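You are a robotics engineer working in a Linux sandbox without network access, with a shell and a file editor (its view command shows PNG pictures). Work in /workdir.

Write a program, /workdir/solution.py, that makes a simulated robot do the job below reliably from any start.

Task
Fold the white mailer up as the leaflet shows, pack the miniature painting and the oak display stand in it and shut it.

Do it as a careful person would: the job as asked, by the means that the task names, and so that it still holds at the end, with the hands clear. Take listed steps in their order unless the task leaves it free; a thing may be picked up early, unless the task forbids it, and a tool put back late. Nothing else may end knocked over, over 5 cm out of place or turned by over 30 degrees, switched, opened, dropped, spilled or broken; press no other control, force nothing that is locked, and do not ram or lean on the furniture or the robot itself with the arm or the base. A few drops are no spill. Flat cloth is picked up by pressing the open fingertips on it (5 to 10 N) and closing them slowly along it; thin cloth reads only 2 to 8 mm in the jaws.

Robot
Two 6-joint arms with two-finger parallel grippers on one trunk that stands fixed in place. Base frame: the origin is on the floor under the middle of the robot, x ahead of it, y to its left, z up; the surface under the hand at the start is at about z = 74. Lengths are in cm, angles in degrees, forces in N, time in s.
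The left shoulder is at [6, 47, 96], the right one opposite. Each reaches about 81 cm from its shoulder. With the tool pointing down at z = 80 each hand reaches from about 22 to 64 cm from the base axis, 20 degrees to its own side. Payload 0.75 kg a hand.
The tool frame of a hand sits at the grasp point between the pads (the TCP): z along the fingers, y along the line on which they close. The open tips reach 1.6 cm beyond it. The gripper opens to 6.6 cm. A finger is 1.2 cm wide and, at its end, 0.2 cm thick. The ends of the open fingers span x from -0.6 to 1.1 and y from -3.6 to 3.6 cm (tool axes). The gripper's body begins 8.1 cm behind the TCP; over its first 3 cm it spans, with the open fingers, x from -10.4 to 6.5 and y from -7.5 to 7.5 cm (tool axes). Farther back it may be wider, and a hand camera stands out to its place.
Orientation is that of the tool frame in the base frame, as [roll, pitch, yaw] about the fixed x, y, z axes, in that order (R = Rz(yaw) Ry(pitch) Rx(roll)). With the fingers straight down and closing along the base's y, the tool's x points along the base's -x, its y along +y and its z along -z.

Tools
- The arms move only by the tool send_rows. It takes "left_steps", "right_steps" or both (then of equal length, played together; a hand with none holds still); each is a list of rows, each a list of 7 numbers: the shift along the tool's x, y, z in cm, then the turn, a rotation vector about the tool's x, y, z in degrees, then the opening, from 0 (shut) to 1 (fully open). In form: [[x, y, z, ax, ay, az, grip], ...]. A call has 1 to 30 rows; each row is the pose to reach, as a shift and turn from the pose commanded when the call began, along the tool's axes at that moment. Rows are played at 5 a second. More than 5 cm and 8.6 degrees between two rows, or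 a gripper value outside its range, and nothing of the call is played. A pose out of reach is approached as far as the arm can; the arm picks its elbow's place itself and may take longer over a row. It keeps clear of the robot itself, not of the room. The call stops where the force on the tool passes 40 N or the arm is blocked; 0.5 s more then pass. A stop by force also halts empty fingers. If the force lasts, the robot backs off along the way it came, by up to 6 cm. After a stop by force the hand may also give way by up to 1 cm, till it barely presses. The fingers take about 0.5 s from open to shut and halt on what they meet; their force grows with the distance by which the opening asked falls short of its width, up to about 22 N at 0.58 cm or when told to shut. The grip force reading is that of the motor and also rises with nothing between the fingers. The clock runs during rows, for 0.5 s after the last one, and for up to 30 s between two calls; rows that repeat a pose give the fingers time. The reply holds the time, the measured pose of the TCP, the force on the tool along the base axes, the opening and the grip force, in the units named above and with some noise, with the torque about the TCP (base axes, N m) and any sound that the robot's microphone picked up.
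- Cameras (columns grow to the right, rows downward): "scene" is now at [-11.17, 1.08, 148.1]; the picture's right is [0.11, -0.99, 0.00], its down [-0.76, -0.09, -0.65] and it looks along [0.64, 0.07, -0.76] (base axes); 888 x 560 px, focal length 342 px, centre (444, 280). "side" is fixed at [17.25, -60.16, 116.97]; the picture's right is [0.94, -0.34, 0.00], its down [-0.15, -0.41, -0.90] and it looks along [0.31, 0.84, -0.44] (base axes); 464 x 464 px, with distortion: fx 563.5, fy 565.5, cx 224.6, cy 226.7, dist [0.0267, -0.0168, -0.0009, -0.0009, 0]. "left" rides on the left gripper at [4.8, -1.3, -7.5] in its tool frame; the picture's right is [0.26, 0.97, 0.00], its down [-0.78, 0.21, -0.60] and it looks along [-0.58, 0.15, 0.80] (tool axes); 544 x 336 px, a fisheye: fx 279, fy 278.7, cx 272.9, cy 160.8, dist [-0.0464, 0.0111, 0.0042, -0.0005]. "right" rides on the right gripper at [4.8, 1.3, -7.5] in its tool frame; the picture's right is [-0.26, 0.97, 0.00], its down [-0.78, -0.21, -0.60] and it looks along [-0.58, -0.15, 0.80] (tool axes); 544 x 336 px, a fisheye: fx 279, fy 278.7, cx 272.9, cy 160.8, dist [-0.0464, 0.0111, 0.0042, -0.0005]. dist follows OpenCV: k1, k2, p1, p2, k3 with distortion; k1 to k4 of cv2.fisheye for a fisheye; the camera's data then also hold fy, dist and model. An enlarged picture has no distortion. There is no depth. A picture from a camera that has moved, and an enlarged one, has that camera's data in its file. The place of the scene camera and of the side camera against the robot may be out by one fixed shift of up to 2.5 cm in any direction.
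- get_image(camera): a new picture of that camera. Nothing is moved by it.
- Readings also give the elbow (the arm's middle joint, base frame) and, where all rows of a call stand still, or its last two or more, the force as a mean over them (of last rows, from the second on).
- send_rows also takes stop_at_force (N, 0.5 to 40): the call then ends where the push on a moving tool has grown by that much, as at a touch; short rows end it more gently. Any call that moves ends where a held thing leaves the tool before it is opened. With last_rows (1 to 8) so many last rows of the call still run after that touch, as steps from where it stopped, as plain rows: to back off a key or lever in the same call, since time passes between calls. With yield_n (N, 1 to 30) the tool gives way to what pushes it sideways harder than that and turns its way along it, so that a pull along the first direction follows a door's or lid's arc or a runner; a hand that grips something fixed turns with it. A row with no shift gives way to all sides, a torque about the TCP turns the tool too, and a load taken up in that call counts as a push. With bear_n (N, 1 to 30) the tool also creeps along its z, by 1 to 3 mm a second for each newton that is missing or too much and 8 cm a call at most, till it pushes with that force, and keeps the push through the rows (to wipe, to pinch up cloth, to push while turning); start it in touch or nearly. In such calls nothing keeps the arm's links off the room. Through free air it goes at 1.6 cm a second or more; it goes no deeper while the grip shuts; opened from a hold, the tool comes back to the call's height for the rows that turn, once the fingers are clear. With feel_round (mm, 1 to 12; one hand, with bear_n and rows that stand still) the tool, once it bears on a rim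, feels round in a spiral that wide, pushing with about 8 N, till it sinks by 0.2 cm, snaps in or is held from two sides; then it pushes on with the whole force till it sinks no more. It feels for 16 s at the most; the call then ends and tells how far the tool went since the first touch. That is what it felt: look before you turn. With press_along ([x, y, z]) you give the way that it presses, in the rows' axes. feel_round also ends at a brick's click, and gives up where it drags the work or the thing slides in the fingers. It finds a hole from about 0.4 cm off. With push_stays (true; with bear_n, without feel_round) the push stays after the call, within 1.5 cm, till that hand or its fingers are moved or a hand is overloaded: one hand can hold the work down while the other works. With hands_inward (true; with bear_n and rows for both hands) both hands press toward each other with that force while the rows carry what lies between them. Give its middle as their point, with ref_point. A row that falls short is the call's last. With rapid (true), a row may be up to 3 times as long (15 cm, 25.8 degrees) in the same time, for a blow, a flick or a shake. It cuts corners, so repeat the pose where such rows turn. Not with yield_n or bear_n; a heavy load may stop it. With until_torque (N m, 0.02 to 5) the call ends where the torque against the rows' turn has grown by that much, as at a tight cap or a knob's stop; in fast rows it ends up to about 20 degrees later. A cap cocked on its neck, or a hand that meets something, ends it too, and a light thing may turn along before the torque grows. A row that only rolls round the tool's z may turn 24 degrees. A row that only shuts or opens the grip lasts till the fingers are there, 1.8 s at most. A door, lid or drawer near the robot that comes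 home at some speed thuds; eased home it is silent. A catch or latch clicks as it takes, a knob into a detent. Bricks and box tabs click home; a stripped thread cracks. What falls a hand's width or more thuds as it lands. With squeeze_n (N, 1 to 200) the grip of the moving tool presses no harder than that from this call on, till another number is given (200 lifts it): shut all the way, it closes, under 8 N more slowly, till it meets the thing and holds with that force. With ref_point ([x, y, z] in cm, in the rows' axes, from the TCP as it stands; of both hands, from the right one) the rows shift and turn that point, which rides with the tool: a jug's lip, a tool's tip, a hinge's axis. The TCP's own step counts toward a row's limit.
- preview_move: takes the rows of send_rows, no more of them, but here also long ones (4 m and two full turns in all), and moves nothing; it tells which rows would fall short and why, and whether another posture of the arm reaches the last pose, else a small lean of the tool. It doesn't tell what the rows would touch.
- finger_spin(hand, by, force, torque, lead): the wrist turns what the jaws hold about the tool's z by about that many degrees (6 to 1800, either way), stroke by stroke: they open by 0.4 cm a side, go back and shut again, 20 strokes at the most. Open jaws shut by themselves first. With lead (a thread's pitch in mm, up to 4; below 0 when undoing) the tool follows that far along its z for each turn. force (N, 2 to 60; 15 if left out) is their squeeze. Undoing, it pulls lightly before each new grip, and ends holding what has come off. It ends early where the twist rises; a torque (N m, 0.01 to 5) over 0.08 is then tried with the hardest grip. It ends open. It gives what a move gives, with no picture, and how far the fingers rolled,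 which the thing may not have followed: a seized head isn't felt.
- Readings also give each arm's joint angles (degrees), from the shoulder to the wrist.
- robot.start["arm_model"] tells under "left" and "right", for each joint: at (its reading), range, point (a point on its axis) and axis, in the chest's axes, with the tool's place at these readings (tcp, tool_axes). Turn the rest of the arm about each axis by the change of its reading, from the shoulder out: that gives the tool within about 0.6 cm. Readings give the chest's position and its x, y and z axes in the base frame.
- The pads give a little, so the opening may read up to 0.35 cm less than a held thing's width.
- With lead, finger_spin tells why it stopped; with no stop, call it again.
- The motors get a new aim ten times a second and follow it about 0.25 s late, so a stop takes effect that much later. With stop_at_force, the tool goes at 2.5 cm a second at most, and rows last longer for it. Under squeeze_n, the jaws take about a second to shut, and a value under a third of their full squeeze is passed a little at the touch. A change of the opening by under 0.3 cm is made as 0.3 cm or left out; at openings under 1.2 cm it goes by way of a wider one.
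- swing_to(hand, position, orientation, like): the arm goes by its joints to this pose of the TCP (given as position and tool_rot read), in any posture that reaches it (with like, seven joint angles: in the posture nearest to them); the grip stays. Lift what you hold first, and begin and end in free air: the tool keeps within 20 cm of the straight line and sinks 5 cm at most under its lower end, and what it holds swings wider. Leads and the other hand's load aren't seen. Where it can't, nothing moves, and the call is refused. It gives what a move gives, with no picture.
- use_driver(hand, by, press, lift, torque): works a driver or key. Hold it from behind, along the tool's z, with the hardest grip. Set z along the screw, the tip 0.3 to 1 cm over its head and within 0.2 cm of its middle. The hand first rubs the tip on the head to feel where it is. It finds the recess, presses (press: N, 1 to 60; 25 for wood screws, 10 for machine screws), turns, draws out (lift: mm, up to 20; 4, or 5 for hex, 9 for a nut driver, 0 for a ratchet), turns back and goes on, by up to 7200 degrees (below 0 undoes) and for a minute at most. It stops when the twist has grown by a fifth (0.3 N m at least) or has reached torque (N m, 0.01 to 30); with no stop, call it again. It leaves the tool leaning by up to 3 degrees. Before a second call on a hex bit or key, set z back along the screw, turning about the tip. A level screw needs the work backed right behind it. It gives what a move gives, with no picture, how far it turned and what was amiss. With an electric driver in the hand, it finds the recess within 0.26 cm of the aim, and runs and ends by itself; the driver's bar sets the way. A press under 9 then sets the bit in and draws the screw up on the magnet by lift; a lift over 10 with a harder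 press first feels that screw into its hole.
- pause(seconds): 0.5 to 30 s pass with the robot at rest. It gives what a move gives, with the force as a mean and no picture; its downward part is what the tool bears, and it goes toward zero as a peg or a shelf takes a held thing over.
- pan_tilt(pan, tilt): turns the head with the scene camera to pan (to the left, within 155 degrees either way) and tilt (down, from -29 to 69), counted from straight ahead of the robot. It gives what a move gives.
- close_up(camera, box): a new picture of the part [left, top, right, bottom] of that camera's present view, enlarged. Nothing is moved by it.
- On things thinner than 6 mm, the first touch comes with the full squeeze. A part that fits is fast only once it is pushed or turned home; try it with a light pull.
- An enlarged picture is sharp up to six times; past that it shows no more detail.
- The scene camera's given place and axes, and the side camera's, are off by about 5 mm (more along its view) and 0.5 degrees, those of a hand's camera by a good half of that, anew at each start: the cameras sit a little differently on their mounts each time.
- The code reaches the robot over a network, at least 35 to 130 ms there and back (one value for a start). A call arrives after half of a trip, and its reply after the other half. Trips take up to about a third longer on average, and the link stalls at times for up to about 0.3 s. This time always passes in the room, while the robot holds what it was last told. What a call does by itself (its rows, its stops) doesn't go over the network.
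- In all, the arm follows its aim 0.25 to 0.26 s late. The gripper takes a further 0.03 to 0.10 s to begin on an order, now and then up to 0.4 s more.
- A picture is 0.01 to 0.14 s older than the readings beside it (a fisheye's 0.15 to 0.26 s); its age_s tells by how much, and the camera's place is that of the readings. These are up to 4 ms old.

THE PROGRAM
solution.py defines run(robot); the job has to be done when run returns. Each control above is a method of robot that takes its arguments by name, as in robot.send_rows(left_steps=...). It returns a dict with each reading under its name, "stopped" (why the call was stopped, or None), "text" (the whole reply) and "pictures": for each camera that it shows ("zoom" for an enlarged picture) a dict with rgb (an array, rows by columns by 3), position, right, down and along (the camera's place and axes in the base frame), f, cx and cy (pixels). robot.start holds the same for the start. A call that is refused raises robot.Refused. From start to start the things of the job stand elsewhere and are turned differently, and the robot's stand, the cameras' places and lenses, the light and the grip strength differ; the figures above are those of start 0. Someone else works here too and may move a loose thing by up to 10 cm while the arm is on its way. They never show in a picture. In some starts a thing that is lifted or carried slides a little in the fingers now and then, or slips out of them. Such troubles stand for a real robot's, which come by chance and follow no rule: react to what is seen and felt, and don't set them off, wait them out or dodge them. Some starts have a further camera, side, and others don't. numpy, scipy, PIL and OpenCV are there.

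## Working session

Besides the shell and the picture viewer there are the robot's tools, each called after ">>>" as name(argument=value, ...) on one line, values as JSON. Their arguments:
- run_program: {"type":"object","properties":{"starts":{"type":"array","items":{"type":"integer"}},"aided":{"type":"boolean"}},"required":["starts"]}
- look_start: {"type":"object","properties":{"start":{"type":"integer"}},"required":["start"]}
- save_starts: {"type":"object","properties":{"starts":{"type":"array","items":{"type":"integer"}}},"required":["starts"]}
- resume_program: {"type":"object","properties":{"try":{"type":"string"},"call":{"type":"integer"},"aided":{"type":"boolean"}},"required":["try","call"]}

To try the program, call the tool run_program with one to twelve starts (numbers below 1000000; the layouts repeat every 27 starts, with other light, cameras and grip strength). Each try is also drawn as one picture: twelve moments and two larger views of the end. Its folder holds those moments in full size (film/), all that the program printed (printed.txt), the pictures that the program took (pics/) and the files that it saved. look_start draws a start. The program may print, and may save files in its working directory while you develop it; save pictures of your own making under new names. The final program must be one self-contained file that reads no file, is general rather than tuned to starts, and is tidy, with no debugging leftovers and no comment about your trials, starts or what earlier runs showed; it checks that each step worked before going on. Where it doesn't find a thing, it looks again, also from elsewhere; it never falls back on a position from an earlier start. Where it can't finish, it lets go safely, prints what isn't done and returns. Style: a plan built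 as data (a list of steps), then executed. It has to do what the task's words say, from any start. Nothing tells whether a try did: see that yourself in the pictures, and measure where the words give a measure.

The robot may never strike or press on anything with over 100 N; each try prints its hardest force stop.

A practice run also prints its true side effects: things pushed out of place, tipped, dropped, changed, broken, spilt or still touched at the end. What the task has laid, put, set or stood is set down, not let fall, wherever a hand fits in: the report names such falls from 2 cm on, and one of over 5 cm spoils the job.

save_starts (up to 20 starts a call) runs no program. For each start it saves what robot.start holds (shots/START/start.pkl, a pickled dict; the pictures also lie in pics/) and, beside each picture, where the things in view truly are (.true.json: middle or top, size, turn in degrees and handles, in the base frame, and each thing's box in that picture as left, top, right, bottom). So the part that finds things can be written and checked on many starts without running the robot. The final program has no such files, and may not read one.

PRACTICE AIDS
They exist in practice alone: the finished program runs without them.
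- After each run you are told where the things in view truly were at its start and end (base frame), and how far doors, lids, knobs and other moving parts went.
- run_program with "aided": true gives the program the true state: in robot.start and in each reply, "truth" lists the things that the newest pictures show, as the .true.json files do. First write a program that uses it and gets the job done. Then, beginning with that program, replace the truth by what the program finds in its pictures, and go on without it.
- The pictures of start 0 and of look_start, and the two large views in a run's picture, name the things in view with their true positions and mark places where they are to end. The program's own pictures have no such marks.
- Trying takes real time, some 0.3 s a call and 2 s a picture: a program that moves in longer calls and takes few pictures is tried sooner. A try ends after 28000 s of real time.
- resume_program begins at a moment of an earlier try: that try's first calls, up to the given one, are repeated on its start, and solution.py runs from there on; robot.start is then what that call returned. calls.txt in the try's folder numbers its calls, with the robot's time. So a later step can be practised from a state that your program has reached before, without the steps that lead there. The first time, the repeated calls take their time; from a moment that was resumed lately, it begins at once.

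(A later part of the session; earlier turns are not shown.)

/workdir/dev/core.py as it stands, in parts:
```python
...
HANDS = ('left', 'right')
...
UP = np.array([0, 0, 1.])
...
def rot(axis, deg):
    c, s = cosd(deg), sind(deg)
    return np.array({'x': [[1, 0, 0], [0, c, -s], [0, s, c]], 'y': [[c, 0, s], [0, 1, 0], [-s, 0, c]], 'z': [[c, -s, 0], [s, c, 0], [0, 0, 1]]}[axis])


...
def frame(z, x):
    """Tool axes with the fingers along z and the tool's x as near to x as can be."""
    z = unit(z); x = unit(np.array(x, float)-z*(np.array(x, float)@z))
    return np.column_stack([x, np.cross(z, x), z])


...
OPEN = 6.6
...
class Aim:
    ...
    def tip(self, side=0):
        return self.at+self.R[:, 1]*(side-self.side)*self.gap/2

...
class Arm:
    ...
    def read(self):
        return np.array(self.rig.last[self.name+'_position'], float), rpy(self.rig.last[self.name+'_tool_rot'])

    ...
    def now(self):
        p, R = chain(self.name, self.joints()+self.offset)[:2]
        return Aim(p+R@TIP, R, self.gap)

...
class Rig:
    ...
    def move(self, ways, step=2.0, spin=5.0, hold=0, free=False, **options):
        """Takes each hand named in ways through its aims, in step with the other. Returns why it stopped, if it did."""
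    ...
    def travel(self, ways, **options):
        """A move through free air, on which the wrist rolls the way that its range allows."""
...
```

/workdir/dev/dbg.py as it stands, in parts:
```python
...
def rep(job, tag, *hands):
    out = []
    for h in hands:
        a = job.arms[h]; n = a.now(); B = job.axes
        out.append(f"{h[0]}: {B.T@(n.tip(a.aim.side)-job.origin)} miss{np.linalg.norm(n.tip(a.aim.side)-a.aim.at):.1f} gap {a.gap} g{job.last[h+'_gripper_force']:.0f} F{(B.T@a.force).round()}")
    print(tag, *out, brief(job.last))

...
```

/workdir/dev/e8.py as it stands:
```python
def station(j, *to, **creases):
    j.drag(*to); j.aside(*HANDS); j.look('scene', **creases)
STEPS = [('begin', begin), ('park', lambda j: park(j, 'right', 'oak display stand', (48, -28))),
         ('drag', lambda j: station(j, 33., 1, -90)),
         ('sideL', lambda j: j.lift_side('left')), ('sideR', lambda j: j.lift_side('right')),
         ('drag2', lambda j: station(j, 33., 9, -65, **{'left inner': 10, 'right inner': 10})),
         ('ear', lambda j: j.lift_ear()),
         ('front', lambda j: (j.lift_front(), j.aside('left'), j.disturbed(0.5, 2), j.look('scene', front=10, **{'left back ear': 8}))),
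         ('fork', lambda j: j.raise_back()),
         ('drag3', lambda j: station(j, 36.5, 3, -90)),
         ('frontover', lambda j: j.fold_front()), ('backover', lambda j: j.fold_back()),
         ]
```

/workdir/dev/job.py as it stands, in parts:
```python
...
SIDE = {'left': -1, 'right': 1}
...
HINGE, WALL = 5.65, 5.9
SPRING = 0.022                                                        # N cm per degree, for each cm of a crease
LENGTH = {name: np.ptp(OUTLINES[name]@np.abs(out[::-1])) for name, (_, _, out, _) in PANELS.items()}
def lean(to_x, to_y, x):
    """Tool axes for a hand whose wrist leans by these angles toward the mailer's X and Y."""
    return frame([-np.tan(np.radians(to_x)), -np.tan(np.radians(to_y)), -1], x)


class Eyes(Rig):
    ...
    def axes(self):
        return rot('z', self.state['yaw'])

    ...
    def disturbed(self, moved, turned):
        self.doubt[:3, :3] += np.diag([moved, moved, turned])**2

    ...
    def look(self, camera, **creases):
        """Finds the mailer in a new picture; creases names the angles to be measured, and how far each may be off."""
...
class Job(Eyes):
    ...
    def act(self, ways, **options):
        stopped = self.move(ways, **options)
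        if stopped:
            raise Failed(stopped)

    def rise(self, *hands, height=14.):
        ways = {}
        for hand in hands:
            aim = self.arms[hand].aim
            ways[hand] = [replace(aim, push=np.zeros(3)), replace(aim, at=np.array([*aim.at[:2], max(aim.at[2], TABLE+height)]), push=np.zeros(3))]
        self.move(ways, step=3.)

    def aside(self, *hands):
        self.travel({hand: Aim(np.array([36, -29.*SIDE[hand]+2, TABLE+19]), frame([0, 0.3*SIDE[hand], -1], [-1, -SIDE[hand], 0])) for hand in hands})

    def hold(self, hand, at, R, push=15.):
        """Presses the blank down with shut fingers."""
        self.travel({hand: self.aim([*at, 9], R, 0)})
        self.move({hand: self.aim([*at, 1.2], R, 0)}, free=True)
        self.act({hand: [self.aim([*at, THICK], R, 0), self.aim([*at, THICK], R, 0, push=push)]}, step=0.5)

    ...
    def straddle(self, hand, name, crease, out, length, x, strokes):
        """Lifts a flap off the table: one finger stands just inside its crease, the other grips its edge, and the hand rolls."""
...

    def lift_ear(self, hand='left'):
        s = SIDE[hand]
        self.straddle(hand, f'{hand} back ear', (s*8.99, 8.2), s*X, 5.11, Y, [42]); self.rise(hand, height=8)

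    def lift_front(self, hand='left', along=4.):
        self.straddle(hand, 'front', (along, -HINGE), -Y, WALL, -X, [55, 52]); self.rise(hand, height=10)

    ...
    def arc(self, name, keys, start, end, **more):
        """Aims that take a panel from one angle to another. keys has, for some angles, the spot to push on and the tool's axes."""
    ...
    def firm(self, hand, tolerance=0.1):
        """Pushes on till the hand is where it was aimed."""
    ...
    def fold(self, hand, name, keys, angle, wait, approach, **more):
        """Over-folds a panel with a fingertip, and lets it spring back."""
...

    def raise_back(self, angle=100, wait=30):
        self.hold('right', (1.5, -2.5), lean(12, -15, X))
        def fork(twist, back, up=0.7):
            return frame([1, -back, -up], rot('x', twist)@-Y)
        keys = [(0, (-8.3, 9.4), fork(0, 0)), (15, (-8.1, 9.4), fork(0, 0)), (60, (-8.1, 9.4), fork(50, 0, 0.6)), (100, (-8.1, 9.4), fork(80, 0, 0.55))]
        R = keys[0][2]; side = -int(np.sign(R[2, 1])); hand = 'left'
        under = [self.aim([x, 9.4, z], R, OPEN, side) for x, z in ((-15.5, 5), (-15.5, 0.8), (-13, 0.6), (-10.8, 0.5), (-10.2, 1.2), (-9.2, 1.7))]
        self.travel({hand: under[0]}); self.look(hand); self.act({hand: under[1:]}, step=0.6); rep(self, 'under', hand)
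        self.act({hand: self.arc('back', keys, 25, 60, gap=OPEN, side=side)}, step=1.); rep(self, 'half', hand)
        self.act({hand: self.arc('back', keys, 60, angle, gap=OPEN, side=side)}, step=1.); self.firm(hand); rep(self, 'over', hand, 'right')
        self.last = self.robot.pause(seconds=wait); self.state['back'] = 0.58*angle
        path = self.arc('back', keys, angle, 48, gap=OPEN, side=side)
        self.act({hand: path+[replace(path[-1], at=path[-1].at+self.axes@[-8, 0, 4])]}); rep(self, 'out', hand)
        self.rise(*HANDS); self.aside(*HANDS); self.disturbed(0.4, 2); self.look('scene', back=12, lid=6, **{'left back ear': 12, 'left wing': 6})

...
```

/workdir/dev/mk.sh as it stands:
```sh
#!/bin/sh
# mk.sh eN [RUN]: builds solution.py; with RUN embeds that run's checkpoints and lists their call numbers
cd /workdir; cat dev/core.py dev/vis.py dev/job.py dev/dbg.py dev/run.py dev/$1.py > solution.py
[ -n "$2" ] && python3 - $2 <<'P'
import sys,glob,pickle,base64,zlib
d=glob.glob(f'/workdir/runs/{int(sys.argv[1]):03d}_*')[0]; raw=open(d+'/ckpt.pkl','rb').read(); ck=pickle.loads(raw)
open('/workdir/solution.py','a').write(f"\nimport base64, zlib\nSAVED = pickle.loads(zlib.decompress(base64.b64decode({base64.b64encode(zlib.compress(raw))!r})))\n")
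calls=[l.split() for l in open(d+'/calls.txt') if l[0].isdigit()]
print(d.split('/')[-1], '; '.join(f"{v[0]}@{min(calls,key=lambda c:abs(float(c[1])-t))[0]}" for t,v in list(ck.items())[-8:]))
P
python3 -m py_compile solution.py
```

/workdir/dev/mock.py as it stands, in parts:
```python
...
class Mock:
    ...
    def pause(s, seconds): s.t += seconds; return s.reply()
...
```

>>> run_program(starts=[4], aided=true)

```text
start 4: the program ran to its end; ended at 298 s after 155 calls; force stops 1, the hardest at 40 N; side effects: mailer is still touched; mailer front is still touched; picture: runs/031_start4/film.png
truly, at the start (base frame, cm): white mailer middle [36.2, 12.9, 74.1], turned -126.0 degrees; miniature painting middle [35.5, 42.6, 74.9], turned -35.0 degrees; white mailer inside top [36.5, 12.7, 74.3], turned -126.0 degrees; oak display stand middle [43.8, -13.6, 74.8], turned -30.0 degrees; white mailer right wall top middle [27.1, 0.2, 74.1], turned to 0.0 degrees (shut 90.0, open 0.0); white mailer right outer wall middle [29.0, 2.9, 74.1], turned to -0.0 degrees (shut 90.0, open 0.0); white mailer right inner wall middle [25.2, -2.4, 74.1], turned to 0.0 degrees (shut 90.0, open 0.0); white mailer right back ear middle [36.4, -1.4, 74.1], turned to 0.0 degrees (shut 90.0, open 0.0); white mailer right front ear middle [22.6, 8.5, 74.1], turned to -0.0 degrees (shut 90.0, open 0.0); white mailer right lid wing middle [44.1, -5.5, 74.1], turned to 0.0 degrees (shut 90.0, open 0.0); white mailer back wall middle [43.2, 7.9, 74.1], turned to -0.0 degrees (shut 90.0, open 0.0); white mailer front wall middle [29.2, 17.9, 74.1], turned to 0.0 degrees (shut 90.0, open 0.0); white mailer lid middle [50.1, 3.0, 74.1], turned to -0.0 degrees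 (shut 90.0, open 0.0); white mailer left front ear middle [36.0, 27.2, 74.1], turned to -0.0 degrees (shut 90.0, open 0.0); white mailer left inner wall middle [47.2, 28.2, 74.1], turned to 0.0 degrees (shut 90.0, open 0.0); white mailer left wall top middle [45.3, 25.6, 74.1], turned to 0.0 degrees (shut 90.0, open 0.0)
truly, at the end (base frame, cm): white mailer middle [37.6, 1.9, 74.1], turned -92.0 degrees; miniature painting middle [35.5, 42.6, 74.9], turned -35.0 degrees; white mailer inside top [38.0, 1.9, 74.3], turned -92.0 degrees; oak display stand middle [48.0, -27.3, 74.8], turned 1.0 degrees; white mailer front wall middle [34.5, 2.0, 75.6], turned to 150.0 degrees (shut 90.0, open 0.0); white mailer right front ear middle [33.2, -8.8, 77.0], turned to -42.5 degrees (shut 90.0, open 0.0); white mailer left outer wall middle [38.1, 14.2, 74.2], turned to 0.2 degrees (shut 90.0, open 0.0); white mailer left back ear middle [46.5, 12.3, 76.0], turned to 47.1 degrees (shut 90.0, open 0.0); white mailer left front ear middle [34.0, 12.9, 77.0], turned to -42.5 degrees (shut 90.0, open 0.0); white mailer right outer wall middle [37.2, -10.4, 74.2], turned to 0.2 degrees (shut 90.0, open 0.0); white mailer back wall middle [46.2, 1.6, 74.2], turned to 0.0 degrees (shut 90.0, open 0.0); white mailer left wall top middle [38.2, 17.5, 74.2], turned to 0.4 degrees (shut 90.0, open 0.0); white mailer right wall top middle [37.0, -13.7, 74.2], turned to 0.1 degrees (shut 90.0, open 0.0); white mailer left inner wall middle [38.3, 20.5, 75.3], turned to 22.5 degrees (shut 90.0, open 0.0); white mailer right back ear middle [45.6, -9.9, 74.2], turned to 0.1 degrees (shut 90.0, open 0.0); white mailer right inner wall middle [36.9, -16.7, 75.3], turned to 22.7 degrees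 (shut 90.0, open 0.0)
truly, parts that move: white mailer right wall top turns from 90 (shut) to 0 (open) degrees: 0 at the start, -0.1 to 0.7 on the way, 0.1 at the end; white mailer right outer wall turns from 90 (shut) to 0 (open) degrees: -0 at the start, -0.1 to 0.2 on the way, 0.2 at the end; white mailer right inner wall turns from 90 (shut) to 0 (open) degrees: 0 at the start, 0 to 53.5 on the way, 22.7 at the end; white mailer right back ear turns from 90 (shut) to 0 (open) degrees: 0 at the start, 0 to 0.1 on the way, 0.1 at the end; white mailer right front ear turns from 90 (shut) to 0 (open) degrees: -0 at the start, -43.8 to -0 on the way, -42.5 at the end; white mailer right lid wing turns from 90 (shut) to 0 (open) degrees: 0 at the start, 0 to 0 on the way, 0 at the end; white mailer back wall turns from 90 (shut) to 0 (open) degrees: -0 at the start, -0 to 0.3 on the way, 0 at the end; white mailer front wall turns from 90 (shut) to 0 (open) degrees: 0 at the start, 0 to 150.8 on the way, 150 at the end
5.99 g0 F[9. 5. 0.] box 32.8,8.9,-69 LbE=18 Lin=23
   box 32.8,8.9,-69 LbE=18 Lin=23
== front
look left [-0.06  0.39  0.    0.03  0.17  0.58] [ 33.07   8.94 -69.25] front=-1~1 116/188
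down l: [ 4.01 -5.05  0.44] miss0.3 gap 6.57 g0 F[-8. -0.  5.] box 32.8,8.9,-69 LbE=18 Lin=23 Rin=23
close l: [ 4.01 -5.5   0.37] miss0.2 gap 6.02 g10 F[-10.  -5.  21.] box 32.8,8.9,-69 LbE=18 Lin=23 Rin=23
roll l: [ 3.92 -5.68  0.44] miss0.4 gap 5.56 g9 F[-12.  -9.  20.] box 32.8,8.9,-69 LbE=18 Rin=23 f=58
back l: [ 4.07 -5.25  0.36] miss0.1 gap 6.54 g0 F[-1. -2. 11.] box 33.0,9.0,-68 LbE=18 Lin=23 Rin=23 f=25
close l: [ 3.99 -5.47  0.38] miss0.2 gap 4.38 g4 F[-4.  0.  9.] box 32.9,9.0,-69 LbE=18 Lin=23 Rin=23 f=36
roll l: [ 3.78 -5.43  0.52] miss0.3 gap 3.91 g5 F[-16.  -7.  10.] box 32.9,9.1,-69 LbE=18 Rin=23 f=94
back l: [ 4.13 -5.21  0.39] miss0.2 gap 6.59 g0 F[ 4. -1. 10.] box 33.1,8.9,-69 LbE=18 Lin=23 Rin=23 f=46
look scene [-0.46 -0.1   0.02  0.05 -0.08 -0.42] [ 33.48   9.03 -68.81] front=45~1 left back ear=16~1 232/410
   box 33.1,8.9,-69 LbE=18 Lin=23 Rin=23
== fork
look left [ 0.32  0.02  0.05 -0.03 -0.23  0.02] [ 33.44   8.99 -68.75]  176/177
under l: [-9.61  9.72  1.26] miss0.7 gap 6.59 g0 F[ -8.  -2. -12.] box 33.2,8.9,-69 LbE=56 Lin=23 f=46
half l: [-7.98  7.55  3.24] miss0.4 gap 6.59 g0 F[ 6.  6. -9.] box 33.2,8.9,-69 LbE=108 Lin=23 f=46
over l: [-8.08  4.46  3.75] miss0.9 gap 6.59 g0 F[5. 4. 6.] r: [ 1.56 -2.27  0.29] miss0.2 gap 0.0 g1 F[ 3. -4. 18.] box 33.2,8.9,-69 LbE=62 Lin=23 f=46
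out l: [-15.97   8.54   6.7 ] miss0.2 gap 6.59 g0 F[  6.   6. -11.] box 34.1,8.7,-77 LbE=46 Lin=23 Rin=23 f=46
look scene [-0.06 -0.2   0.   -0.   -0.    0.32] [ 33.52   9.2  -69.07] back=59~3 lid=0~6 left back ear=19~3 left wing=0~6 16/368
   box 34.0,8.6,-77 LbE=46 Lin=23 Rin=23
== drag3
look scene [-0.02 -0.1   0.02 -0.   -0.03  0.1 ] [ 37.31   2.49 -95.36]  162/372
   box 37.0,2.1,-95 LbE=47 Lin=22 Rin=23
== frontover
near r: [  5.4  -11.8    1.12] miss0.6 gap 0.0 g13 F[-2.  1.  6.] box 37.0,2.1,-95 LbE=47 Lin=22 f=46
over r: [ 5.68 -1.91  2.49] miss0.6 gap 0.0 g13 F[ 22. -17.  24.] box 37.6,1.9,-92 LbE=47 LfE=-23 Lin=22 RfE=-23 Rin=23 f=146
  ! ['stopped in row 1 (right hand): the force on the tool passed its limit at 40 N (the readings are from after the stop); the commanded pose is now the measured one']
FAILED stopped in row 1 (right hand): the force on the tool passed its limit at 40 N (the readings are from after the stop); the commanded pose is now the measured one
```

```bash
cd /workdir
python3 - <<'P'
s=open('/workdir/dev/job.py').read()
a=s.index("    def lift_ear("); b=s.index("    def lift_front(")
s=s[:a]+'''    def lift_wing(self, hand='left'):
        s = SIDE[hand]
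        self.straddle(hand, f'{hand} wing', (s*8.18, 17.6), s*X, 4.92, Y, [40]); self.rise(hand, height=8)

'''+s[b:]
a=s.index("    def raise_back(")
s=s[:a]+'''    def track(self, hand, aims):
        """Goes from aim to aim, and takes the miss at each into account for the next."""
        arm = self.arms[hand]; miss = np.zeros(3)
        for aim in aims:
            self.act({hand: replace(aim, at=aim.at+miss)}, step=0.6)
            miss += np.clip(0.7*(aim.at-arm.now().tip(aim.side)), -0.3, 0.3); rep(self, 'track', hand)

    def raise_back(self, angle=100, wait=30):
        self.hold('right', (2, -2.5), lean(12, -15, X))
        def fork(twist, back, up=0.7):
            return frame([1, -back, -up], rot('x', twist)@-Y)
        keys = [(18, (-7.3, 14), fork(5, 0)), (40, (-7.3, 13), fork(30, 0.1, 0.6)), (65, (-7.3, 12.5), fork(55, 0.15, 0.5)), (100, (-7.3, 12.4), fork(80, 0.05, 0.45))]
        R = fork(0, 0); side = -int(np.sign(R[2, 1])); hand = 'left'
        under = [self.aim([x, 14.6, z], R, OPEN, side) for x, z in ((-15, 5), (-15, 1.5), (-14, 0.7), (-12.3, 0.45), (-10.5, 0.35), (-8.9, 0.3), (-8.7, 1.5), (-7.3, 2.2))]
        self.travel({hand: under[0]}); self.look(hand); self.move({hand: under[1]}, free=True); self.track(hand, under[2:])
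        self.act({hand: self.arc('back', keys, 20, 60, gap=OPEN, side=side)}, step=1.); rep(self, 'half', hand)
        self.act({hand: self.arc('back', keys, 60, angle, gap=OPEN, side=side)}, step=1.); self.firm(hand); rep(self, 'over', hand, 'right')
        self.last = self.robot.pause(seconds=wait); self.state['back'] = 0.58*angle
        path = self.arc('back', keys, angle, 48, gap=OPEN, side=side)
        self.act({hand: path+[replace(path[-1], at=path[-1].at+self.axes@[-9, 0.5, 4])]}); rep(self, 'out', hand)
        self.rise(*HANDS); self.aside(*HANDS); self.disturbed(0.7, 3); self.look('scene', back=12, lid=8, **{'left back ear': 6, 'left wing': 8})

    def fold_back(self, angle=136, wait=30):
        self.hold('right', (2, -3), lean(5, -28, X))
        def tool(back, up):
            return frame([1, -back, -up], -UP)
        keys = [(45, (-8.1, 9.8), tool(0.55, 0.58)), (90, (-8, 10), tool(0.55, 0.6)), (140, (-7.8, 10), tool(0.55, 0.7))]
        last = self.fold('left', 'back', keys, angle, wait, [(-8, 2, 4), (-6, 2, 0.3), (0, 1, 0)])
        self.move({'left': replace(last, at=last.at+self.axes@[-9, 2, 2])}); self.rise(*HANDS); self.aside(*HANDS); self.disturbed(0.7, 3); self.state['lid'] = -18
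        self.look('scene', back=8, lid=10, front=4, **{'left back ear': 8, 'left wing': 8, 'right wing': 6})

    def fold_front(self, angle=136, wait=30):
        self.hold('left', (-5, 1.5), lean(-22, -5, [-0.4, 1, 0]))
        R = lean(15, 0, Y); keys = [(35, (5.5, -10.8), R), (80, (5.5, -10), R), (170, (5.5, -9.8), R)]
        last = self.fold('right', 'front', keys, angle, wait, [(0, -1, 6), (0, -1, 0)])
        self.move({'right': replace(last, at=last.at+self.axes@[0, -1, 0])}); self.rise(*HANDS); self.aside(*HANDS); self.disturbed(0.7, 3); self.look('scene', front=10)
'''
s=s.replace("SPRING = 0.022","SPRING = 0.015")
open('/workdir/dev/job.py','w').write(s)
s=open('/workdir/dev/e8.py').read()
s=s.replace("('ear', lambda j: j.lift_ear())","('wing', lambda j: j.lift_wing())").replace("**{'left back ear': 8}","**{'left wing': 8}")
s=s.replace("('frontover', lambda j: j.fold_front()), ('backover', lambda j: j.fold_back()),","('backover', lambda j: j.fold_back()), ('frontover', lambda j: j.fold_front()),")
open('/workdir/dev/e8.py','w').write(s)
P
dev/mk.sh e8 31;  python3 dev/mock.py 4 wing
```

```text
031_start4 drag@46; sideL@60; sideR@74; drag2@85; ear@98; front@117; fork@133; drag3@144
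wing t=129: l stretch 4.2 @-10,18,2
front t=159: l plate 1.5 rail@4,-9,0; l front fcard -0.1 finger@4,-8,0
fork t=220: l left_wing fcard -0.1 finger@-6,11,7; l left_wing card 0.2 rail@-7,6,8
drag3 t=232: r lid card 0.3 rail@6,2,0; r right_wing card 0.4 rail@6,2,0
backover t=285: l leaflet 1.2 wrist@-15,11,4; l left_back_ear fcard -0.0 finger@-8,9,3; r lid card -0.1 rail@2,-3,0; r tuck card -0.1 wrist@2,-3,0; r left_wing card 0.5 d405@2,-3,0
frontover t=342: l front fcard -0.1 finger@-5,1,0; l left_front_ear card 0.9 rail@-5,1,0; l left_wing card 0.0 cam@-5,1,0; r plate 1.4 d405@6,-13,1; r front fcard -0.1 finger@5,-11,2; hands 2.0 @6,-3,3
```

```bash
cd /workdir && ls -la . dev && wc -l dev/*.py
```

```text
.:
total 13728
drwxr-xr-x  9 agent agent     4096 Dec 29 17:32 .
drwxr-xr-x 22 root  root      4096 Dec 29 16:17 ..
drwxr-xr-x  2 agent agent     4096 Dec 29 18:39 __pycache__
drwxr-xr-x  2 agent agent     4096 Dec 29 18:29 dev
drwxr-xr-x  2 agent agent     4096 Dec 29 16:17 pics
drwxr-xr-x 32 agent agent     4096 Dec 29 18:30 runs
drwxr-xr-x 28 agent agent     4096 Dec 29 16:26 shots
-rw-r--r--  1 agent agent 14011016 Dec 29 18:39 solution.py
drwxr-xr-x  3 agent agent     4096 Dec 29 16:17 start0
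drwxr-xr-x  2 agent agent     4096 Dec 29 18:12 tmp

dev:
total 132
drwxr-xr-x 2 agent agent  4096 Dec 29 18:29 .
drwxr-xr-x 9 agent agent  4096 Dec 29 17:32 ..
-rw-r--r-- 1 agent agent 11260 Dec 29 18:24 core.py
-rw-r--r-- 1 agent agent  7705 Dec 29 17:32 core_old.py
-rw-r--r-- 1 agent agent  3485 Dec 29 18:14 dbg.py
-rw-r--r-- 1 agent agent   968 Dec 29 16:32 e1.py
-rw-r--r-- 1 agent agent  2260 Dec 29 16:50 e2.py
-rw-r--r-- 1 agent agent  2490 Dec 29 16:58 e3.py
-rw-r--r-- 1 agent agent  2078 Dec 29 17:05 e4.py
-rw-r--r-- 1 agent agent  2848 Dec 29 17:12 e5.py
-rw-r--r-- 1 agent agent  1305 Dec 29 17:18 e6.py
-rw-r--r-- 1 agent agent  2452 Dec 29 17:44 e7.py
-rw-r--r-- 1 agent agent   812 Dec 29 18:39 e8.py
-rw-r--r-- 1 agent agent  1419 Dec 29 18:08 e9.py
-rw-r--r-- 1 agent agent 14373 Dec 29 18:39 job.py
-rw-r--r-- 1 agent agent  6899 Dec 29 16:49 lib0.py
-rwxr-xr-x 1 agent agent   794 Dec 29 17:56 mk.sh
-rw-r--r-- 1 agent agent  6343 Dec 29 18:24 mock.py
-rw-r--r-- 1 agent agent  1183 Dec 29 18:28 q.py
-rw-r--r-- 1 agent agent  1347 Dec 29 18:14 run.py
-rw-r--r-- 1 agent agent  1013 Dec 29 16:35 sheet.py
-rw-r--r-- 1 agent agent   554 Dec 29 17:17 tools.py
-rw-r--r-- 1 agent agent 11621 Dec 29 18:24 vis.py
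  240 dev/core.py
  134 dev/core_old.py
   53 dev/dbg.py
   19 dev/e1.py
   34 dev/e2.py
   38 dev/e3.py
   36 dev/e4.py
   51 dev/e5.py
   21 dev/e6.py
   38 dev/e7.py
   12 dev/e8.py
   19 dev/e9.py
  233 dev/job.py
  115 dev/lib0.py
   83 dev/mock.py
   14 dev/q.py
   22 dev/run.py
   16 dev/sheet.py
    9 dev/tools.py
  200 dev/vis.py
 1387 total
```

```bash
cd /workdir && cat dev/core.py
```

```text
"""Folds the white mailer, packs the painting and the stand, and shuts the lid."""
import warnings
from dataclasses import dataclass, field, replace

import cv2
import numpy as np
from scipy.spatial.transform import Rotation as Rot

warnings.filterwarnings('ignore', message='Gimbal lock')
HANDS = ('left', 'right')
TABLE = 74.0
UP = np.array([0, 0, 1.])


class Failed(Exception):
    """A step that cannot be done."""


# ---------------------------------------------------------------- geometry
def sind(a):
    return np.sin(np.radians(a))


def cosd(a):
    return np.cos(np.radians(a))


def unit(v):
    return np.array(v, float)/np.linalg.norm(v)


def rpy(v):
    return Rot.from_euler('xyz', v, degrees=True).as_matrix()


def rot(axis, deg):
    c, s = cosd(deg), sind(deg)
    return np.array({'x': [[1, 0, 0], [0, c, -s], [0, s, c]], 'y': [[c, 0, s], [0, 1, 0], [-s, 0, c]], 'z': [[c, -s, 0], [s, c, 0], [0, 0, 1]]}[axis])


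def rotvec(R):
    return np.degrees(Rot.from_matrix(R).as_rotvec())


def turn(v):
    return Rot.from_rotvec(np.radians(v)).as_matrix()


def frame(z, x):
    """Tool axes with the fingers along z and the tool's x as near to x as can be."""
    z = unit(z); x = unit(np.array(x, float)-z*(np.array(x, float)@z))
    return np.column_stack([x, np.cross(z, x), z])


# ---------------------------------------------------------------- the arms
SHOULDER = {'left': np.array([6., 47, 96]), 'right': np.array([6., -47, 96])}
SENSE = {'left': -1, 'right': 1}
UPPER, FORE, HAND, CRANK = 30.594, 30.0, 19.97, 11.31
LOW, HIGH = np.array([-175, -104, 13, -174, -104, -174.]), np.array([175, 69.7, 177, 174, 125, 174.])
LAG = np.array([0.17, 1.0, 0.45, 0.2, 0.27, 0.25])            # degrees that friction holds each joint back
SAG = np.array([0, 0.025, 0.015, 0.09, 0.07, 0])              # degrees per cm of the hand's lever
STIFF = np.array([250, 300, 780, 100, 400, 30.])              # N cm per degree
TIP = np.array([0.33, 0, 1.62])                               # between the fingers' ends, in the tool frame
OPEN = 6.6


def ik(hand, p, R, near=None):
    """Joint angles for a pose of the TCP, or None."""
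    s = SENSE[hand]; w = p-HAND*R[:, 2]-SHOULDER[hand]; d = np.linalg.norm(w)
    if d >= UPPER+FORE:
        return None
    swivel = np.degrees(np.arctan2(w[1], w[0])); tilt = np.degrees(np.arctan2(np.hypot(w[0], w[1]), w[2]))
    a, b = (np.degrees(np.arccos((u*u+d*d-v*v)/(2*u*d))) for u, v in ((UPPER, FORE), (FORE, UPPER)))
    M = (rot('z', swivel)@rot('y', tilt+b)).T@R
    wrist = np.degrees([s*np.arctan2(M[1, 2], M[0, 2]), np.arccos(np.clip(M[2, 2], -1, 1)), s*np.arctan2(M[2, 1], -M[2, 0])])
    q = np.array([s*swivel, tilt-a-CRANK, a+b+CRANK, *wrist])
    if near is None:
        return q
    ways = [q, q*[1, 1, 1, 1, -1, 1]+[0, 0, 0, 180, 0, 180]]
    return min(((v-near+180) % 360-180+near for v in ways), key=lambda v: np.abs(v-near).sum())


def within(q, margin=0):
    return q is not None and bool(np.all(q >= LOW+margin) and np.all(q <= HIGH-margin))


def chain(hand, q):
    """The TCP, the tool's axes, and a point and the axis of every joint."""
    s = SENSE[hand]; base = rot('z', s*q[0]); shoulder = SHOULDER[hand]
    elbow = shoulder+UPPER*(base@rot('y', q[1]+CRANK))[:, 2]
    fore = base@rot('y', q[1]+q[2]); wrist = elbow+FORE*fore[:, 2]
    rolled = fore@rot('z', s*q[3]); R = rolled@rot('y', q[4])@rot('z', s*q[5])
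    return (wrist+HAND*R[:, 2], R, np.array([shoulder, shoulder, elbow, wrist, wrist, wrist]),
            np.array([s*UP, base[:, 1], base[:, 1], s*fore[:, 2], rolled[:, 1], s*R[:, 2]]))


@dataclass
class Aim:
    """Where a hand is to be: at is the end of the finger on the tool's side (-1 or 1; 0 for between the two)."""
    at: np.ndarray
    R: np.ndarray
    gap: float = OPEN
    side: int = 0
    push: np.ndarray = field(default_factory=lambda: np.zeros(3))     # the force that it is to bear with
    bite: float = 0.                                                  # how much narrower than gap the jaws are told to go
    note: dict = None

    def tip(self, side=0):
        return self.at+self.R[:, 1]*(side-self.side)*self.gap/2

    def outline(self):
        """Points on the edges of the finger that is meant, or of both."""
        b = np.arange(0, 5.8, 0.15); sides = [self.side] if self.side else [-1, 1]
        return np.concatenate([np.column_stack([x, s*y, -b])@self.R.T+self.tip(s) for s in sides for x in (-0.52-0.32*b, 0.52+0.19*b) for y in (0.08*b, 0.1+0.45*b)])

    def toward(self, goal, f):
        mix = lambda a, b: a+f*(b-a)
        return Aim(mix(self.tip(goal.side), goal.at), self.R@turn(f*rotvec(self.R.T@goal.R)), mix(self.gap, goal.gap), goal.side,
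                   mix(self.push, goal.push), mix(self.bite, goal.bite), goal.note)


class Arm:
    """One arm's readings, and what is known of their errors."""

    def __init__(self, rig, name):
        self.rig, self.name = rig, name
        self.offset = np.zeros(6)                                     # from the read to the true joint angles
        self.trail = np.array([-LAG, LAG])                            # what a joint trails by, going up and going down
        self.command = self.read(); self.aim = self.now()

    def read(self):
        return np.array(self.rig.last[self.name+'_position'], float), rpy(self.rig.last[self.name+'_tool_rot'])

    @property
    def gap(self):
        return self.rig.last[self.name+'_finger_gap']

    @property
    def force(self):
        return np.array(self.rig.last[self.name+'_contact_force'], float)

    def joints(self):
        raw = np.delete(np.array(self.rig.last[self.name+'_joint angles'], float), 2); q = ik(self.name, *self.read(), raw)
        return raw if q is None or np.abs(q-raw).max() > 1.5 else q

    def now(self):
        p, R = chain(self.name, self.joints()+self.offset)[:2]
        return Aim(p+R@TIP, R, self.gap)

    def solve(self, aim, near=None):
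        q = ik(self.name, aim.tip()-aim.R@TIP, aim.R, near)
        return None if q is None else q-self.offset

    def rows(self, aims):
        """Poses to command so that the soft joints end up at the aims; the last joint angles; the way that each joint went."""
        q = self.joints(); rows = []
        for aim in aims:
            last, q = q, self.solve(aim, q)
            if not within(q):
                raise Failed(f'the {self.name} hand cannot reach {aim.at.round(1)}')
            way = np.clip((q-last)/0.1, -1, 1); _, R, points, axes = chain(self.name, q)
            torque = lambda at, force: np.sum(np.cross(at-points, force)*axes, 1)
            trail = SAG*torque(points[3]+9*R[:, 2]-R[:, 0], -UP)+self.trail[0]*(1+way)/2+self.trail[1]*(1-way)/2
            rows.append((*chain(self.name, np.clip(q-trail+torque(aim.at, aim.push)/STIFF, LOW, HIGH))[:2], np.clip((aim.gap-aim.bite)/OPEN, 0, 1)))
        return rows, q, way


class Rig:
    def __init__(self, robot):
        self.robot, self.last = robot, robot.start
        self.arms = {name: Arm(self, name) for name in HANDS}

    def swing(self, hand, aim):
        arm = self.arms[hand]; q = arm.solve(aim)
        if not within(q):
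            raise Failed(f'the {hand} hand cannot reach {aim.at.round(1)}')
        p, R = chain(hand, q)[:2]
        self.last = self.robot.swing_to(hand=hand, position=p.tolist(), orientation=Rot.from_matrix(R).as_euler('xyz', degrees=True).tolist(), like=np.insert(q, 2, 0).tolist())
        arm.command = p, R; arm.aim = replace(arm.aim, at=aim.tip(), R=aim.R, side=0)

    def move(self, ways, step=2.0, spin=5.0, hold=0, free=False, **options):
        """Takes each hand named in ways through its aims, in step with the other. Returns why it stopped, if it did."""
        ways = {self.arms[hand]: way if isinstance(way, list) else [way] for hand, way in ways.items()}
        aims = {arm: [arm.aim] for arm in ways}
        for i in range(max(map(len, ways.values()))):
            legs = {arm: (aims[arm][-1], way[min(i, len(way)-1)]) for arm, way in ways.items()}
            n = int(np.ceil(max(max(np.linalg.norm(b.at-a.tip(b.side))/step, np.linalg.norm(rotvec(a.R.T@b.R))/spin, np.linalg.norm(b.push-a.push)/10, abs(b.side*(b.gap-a.gap))/0.6, 0.1) for a, b in legs.values())))
            for arm, (a, b) in legs.items():
                aims[arm] += [a.toward(b, (k+1)/n) for k in range(n)]
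        plans = {arm: arm.rows(aims[arm][1:]) for arm in ways}; before = {arm: arm.joints() for arm in ways}
        stopped = self.send({arm: rows+rows[-1:]*hold for arm, (rows, _, _) in plans.items()}, **options)
        for arm, (_, q, way) in plans.items():
            arm.aim = aims[arm][-1]
            if free and not stopped:
                for j in np.nonzero((np.abs(way) == 1) & (np.abs(arm.joints()-before[arm]) > 0.3))[0]:
                    arm.trail[int(way[j] < 0), j] += 0.4*np.clip(arm.joints()[j]-q[j], -0.5, 0.5)
        if stopped:
            for arm in self.arms.values():
                arm.command = arm.read(); arm.aim = replace(arm.now(), gap=arm.aim.gap, bite=arm.aim.bite)
        return stopped

    def send(self, rows, **options):
        done = {arm: [arm.command] for arm in rows}
        while next(iter(rows.values())):
            if any(np.linalg.norm(r[0][0]-done[arm][-1][0]) > 4.8 or np.linalg.norm(rotvec(done[arm][-1][1].T@r[0][1])) > 8.3 for arm, r in rows.items()):
                for arm, r in rows.items():
                    p, R = done[arm][-1][:2]; r.insert(0, ((p+r[0][0])/2, R@turn(rotvec(R.T@r[0][1])/2), r[0][2]))
            else:
                for arm, r in rows.items():
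                    done[arm].append(r.pop(0))
        for i in range(1, len(next(iter(done.values()))), 30):
            steps = {}
            for arm, r in done.items():
                p0, R0 = arm.command; arm.command = r[i:i+30][-1][:2]
                steps[arm.name+'_steps'] = [[*(R0.T@(p-p0)).tolist(), *rotvec(R0.T@R).tolist(), float(grip)] for p, R, grip in r[i:i+30]]
            self.last = self.robot.send_rows(**steps, **options)
            if self.last['stopped'] or 'out of reach' in self.last['text']:
                return self.last['stopped'] or 'out of reach'
        return None

    def travel(self, ways, **options):
        """A move through free air, on which the wrist rolls the way that its range allows."""
        paths = {}
        for hand, way in ways.items():
            arm = self.arms[hand]; start = arm.aim; q = arm.joints(); paths[hand] = []
            for goal in way if isinstance(way, list) else [way]:
                end = arm.solve(goal)
                if not within(end):
                    raise Failed(f'the {hand} hand cannot reach {goal.at.round(1)}')
                for f in (0.25, 0.5, 0.75):
                    between = replace(start.toward(goal, f), R=chain(hand, q+f*(end-q)+arm.offset)[1])
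                    paths[hand].append(between)
                paths[hand].append(goal); start, q = goal, end
        return self.move(paths, step=4., spin=7.5, free=True, **options)

    def settle(self, hand, tolerance=0.08, tries=3):
        arm = self.arms[hand]
        for _ in range(tries):
            if np.linalg.norm(arm.now().at-arm.aim.tip()) > tolerance:
                self.move({hand: arm.aim}, free=True)
```

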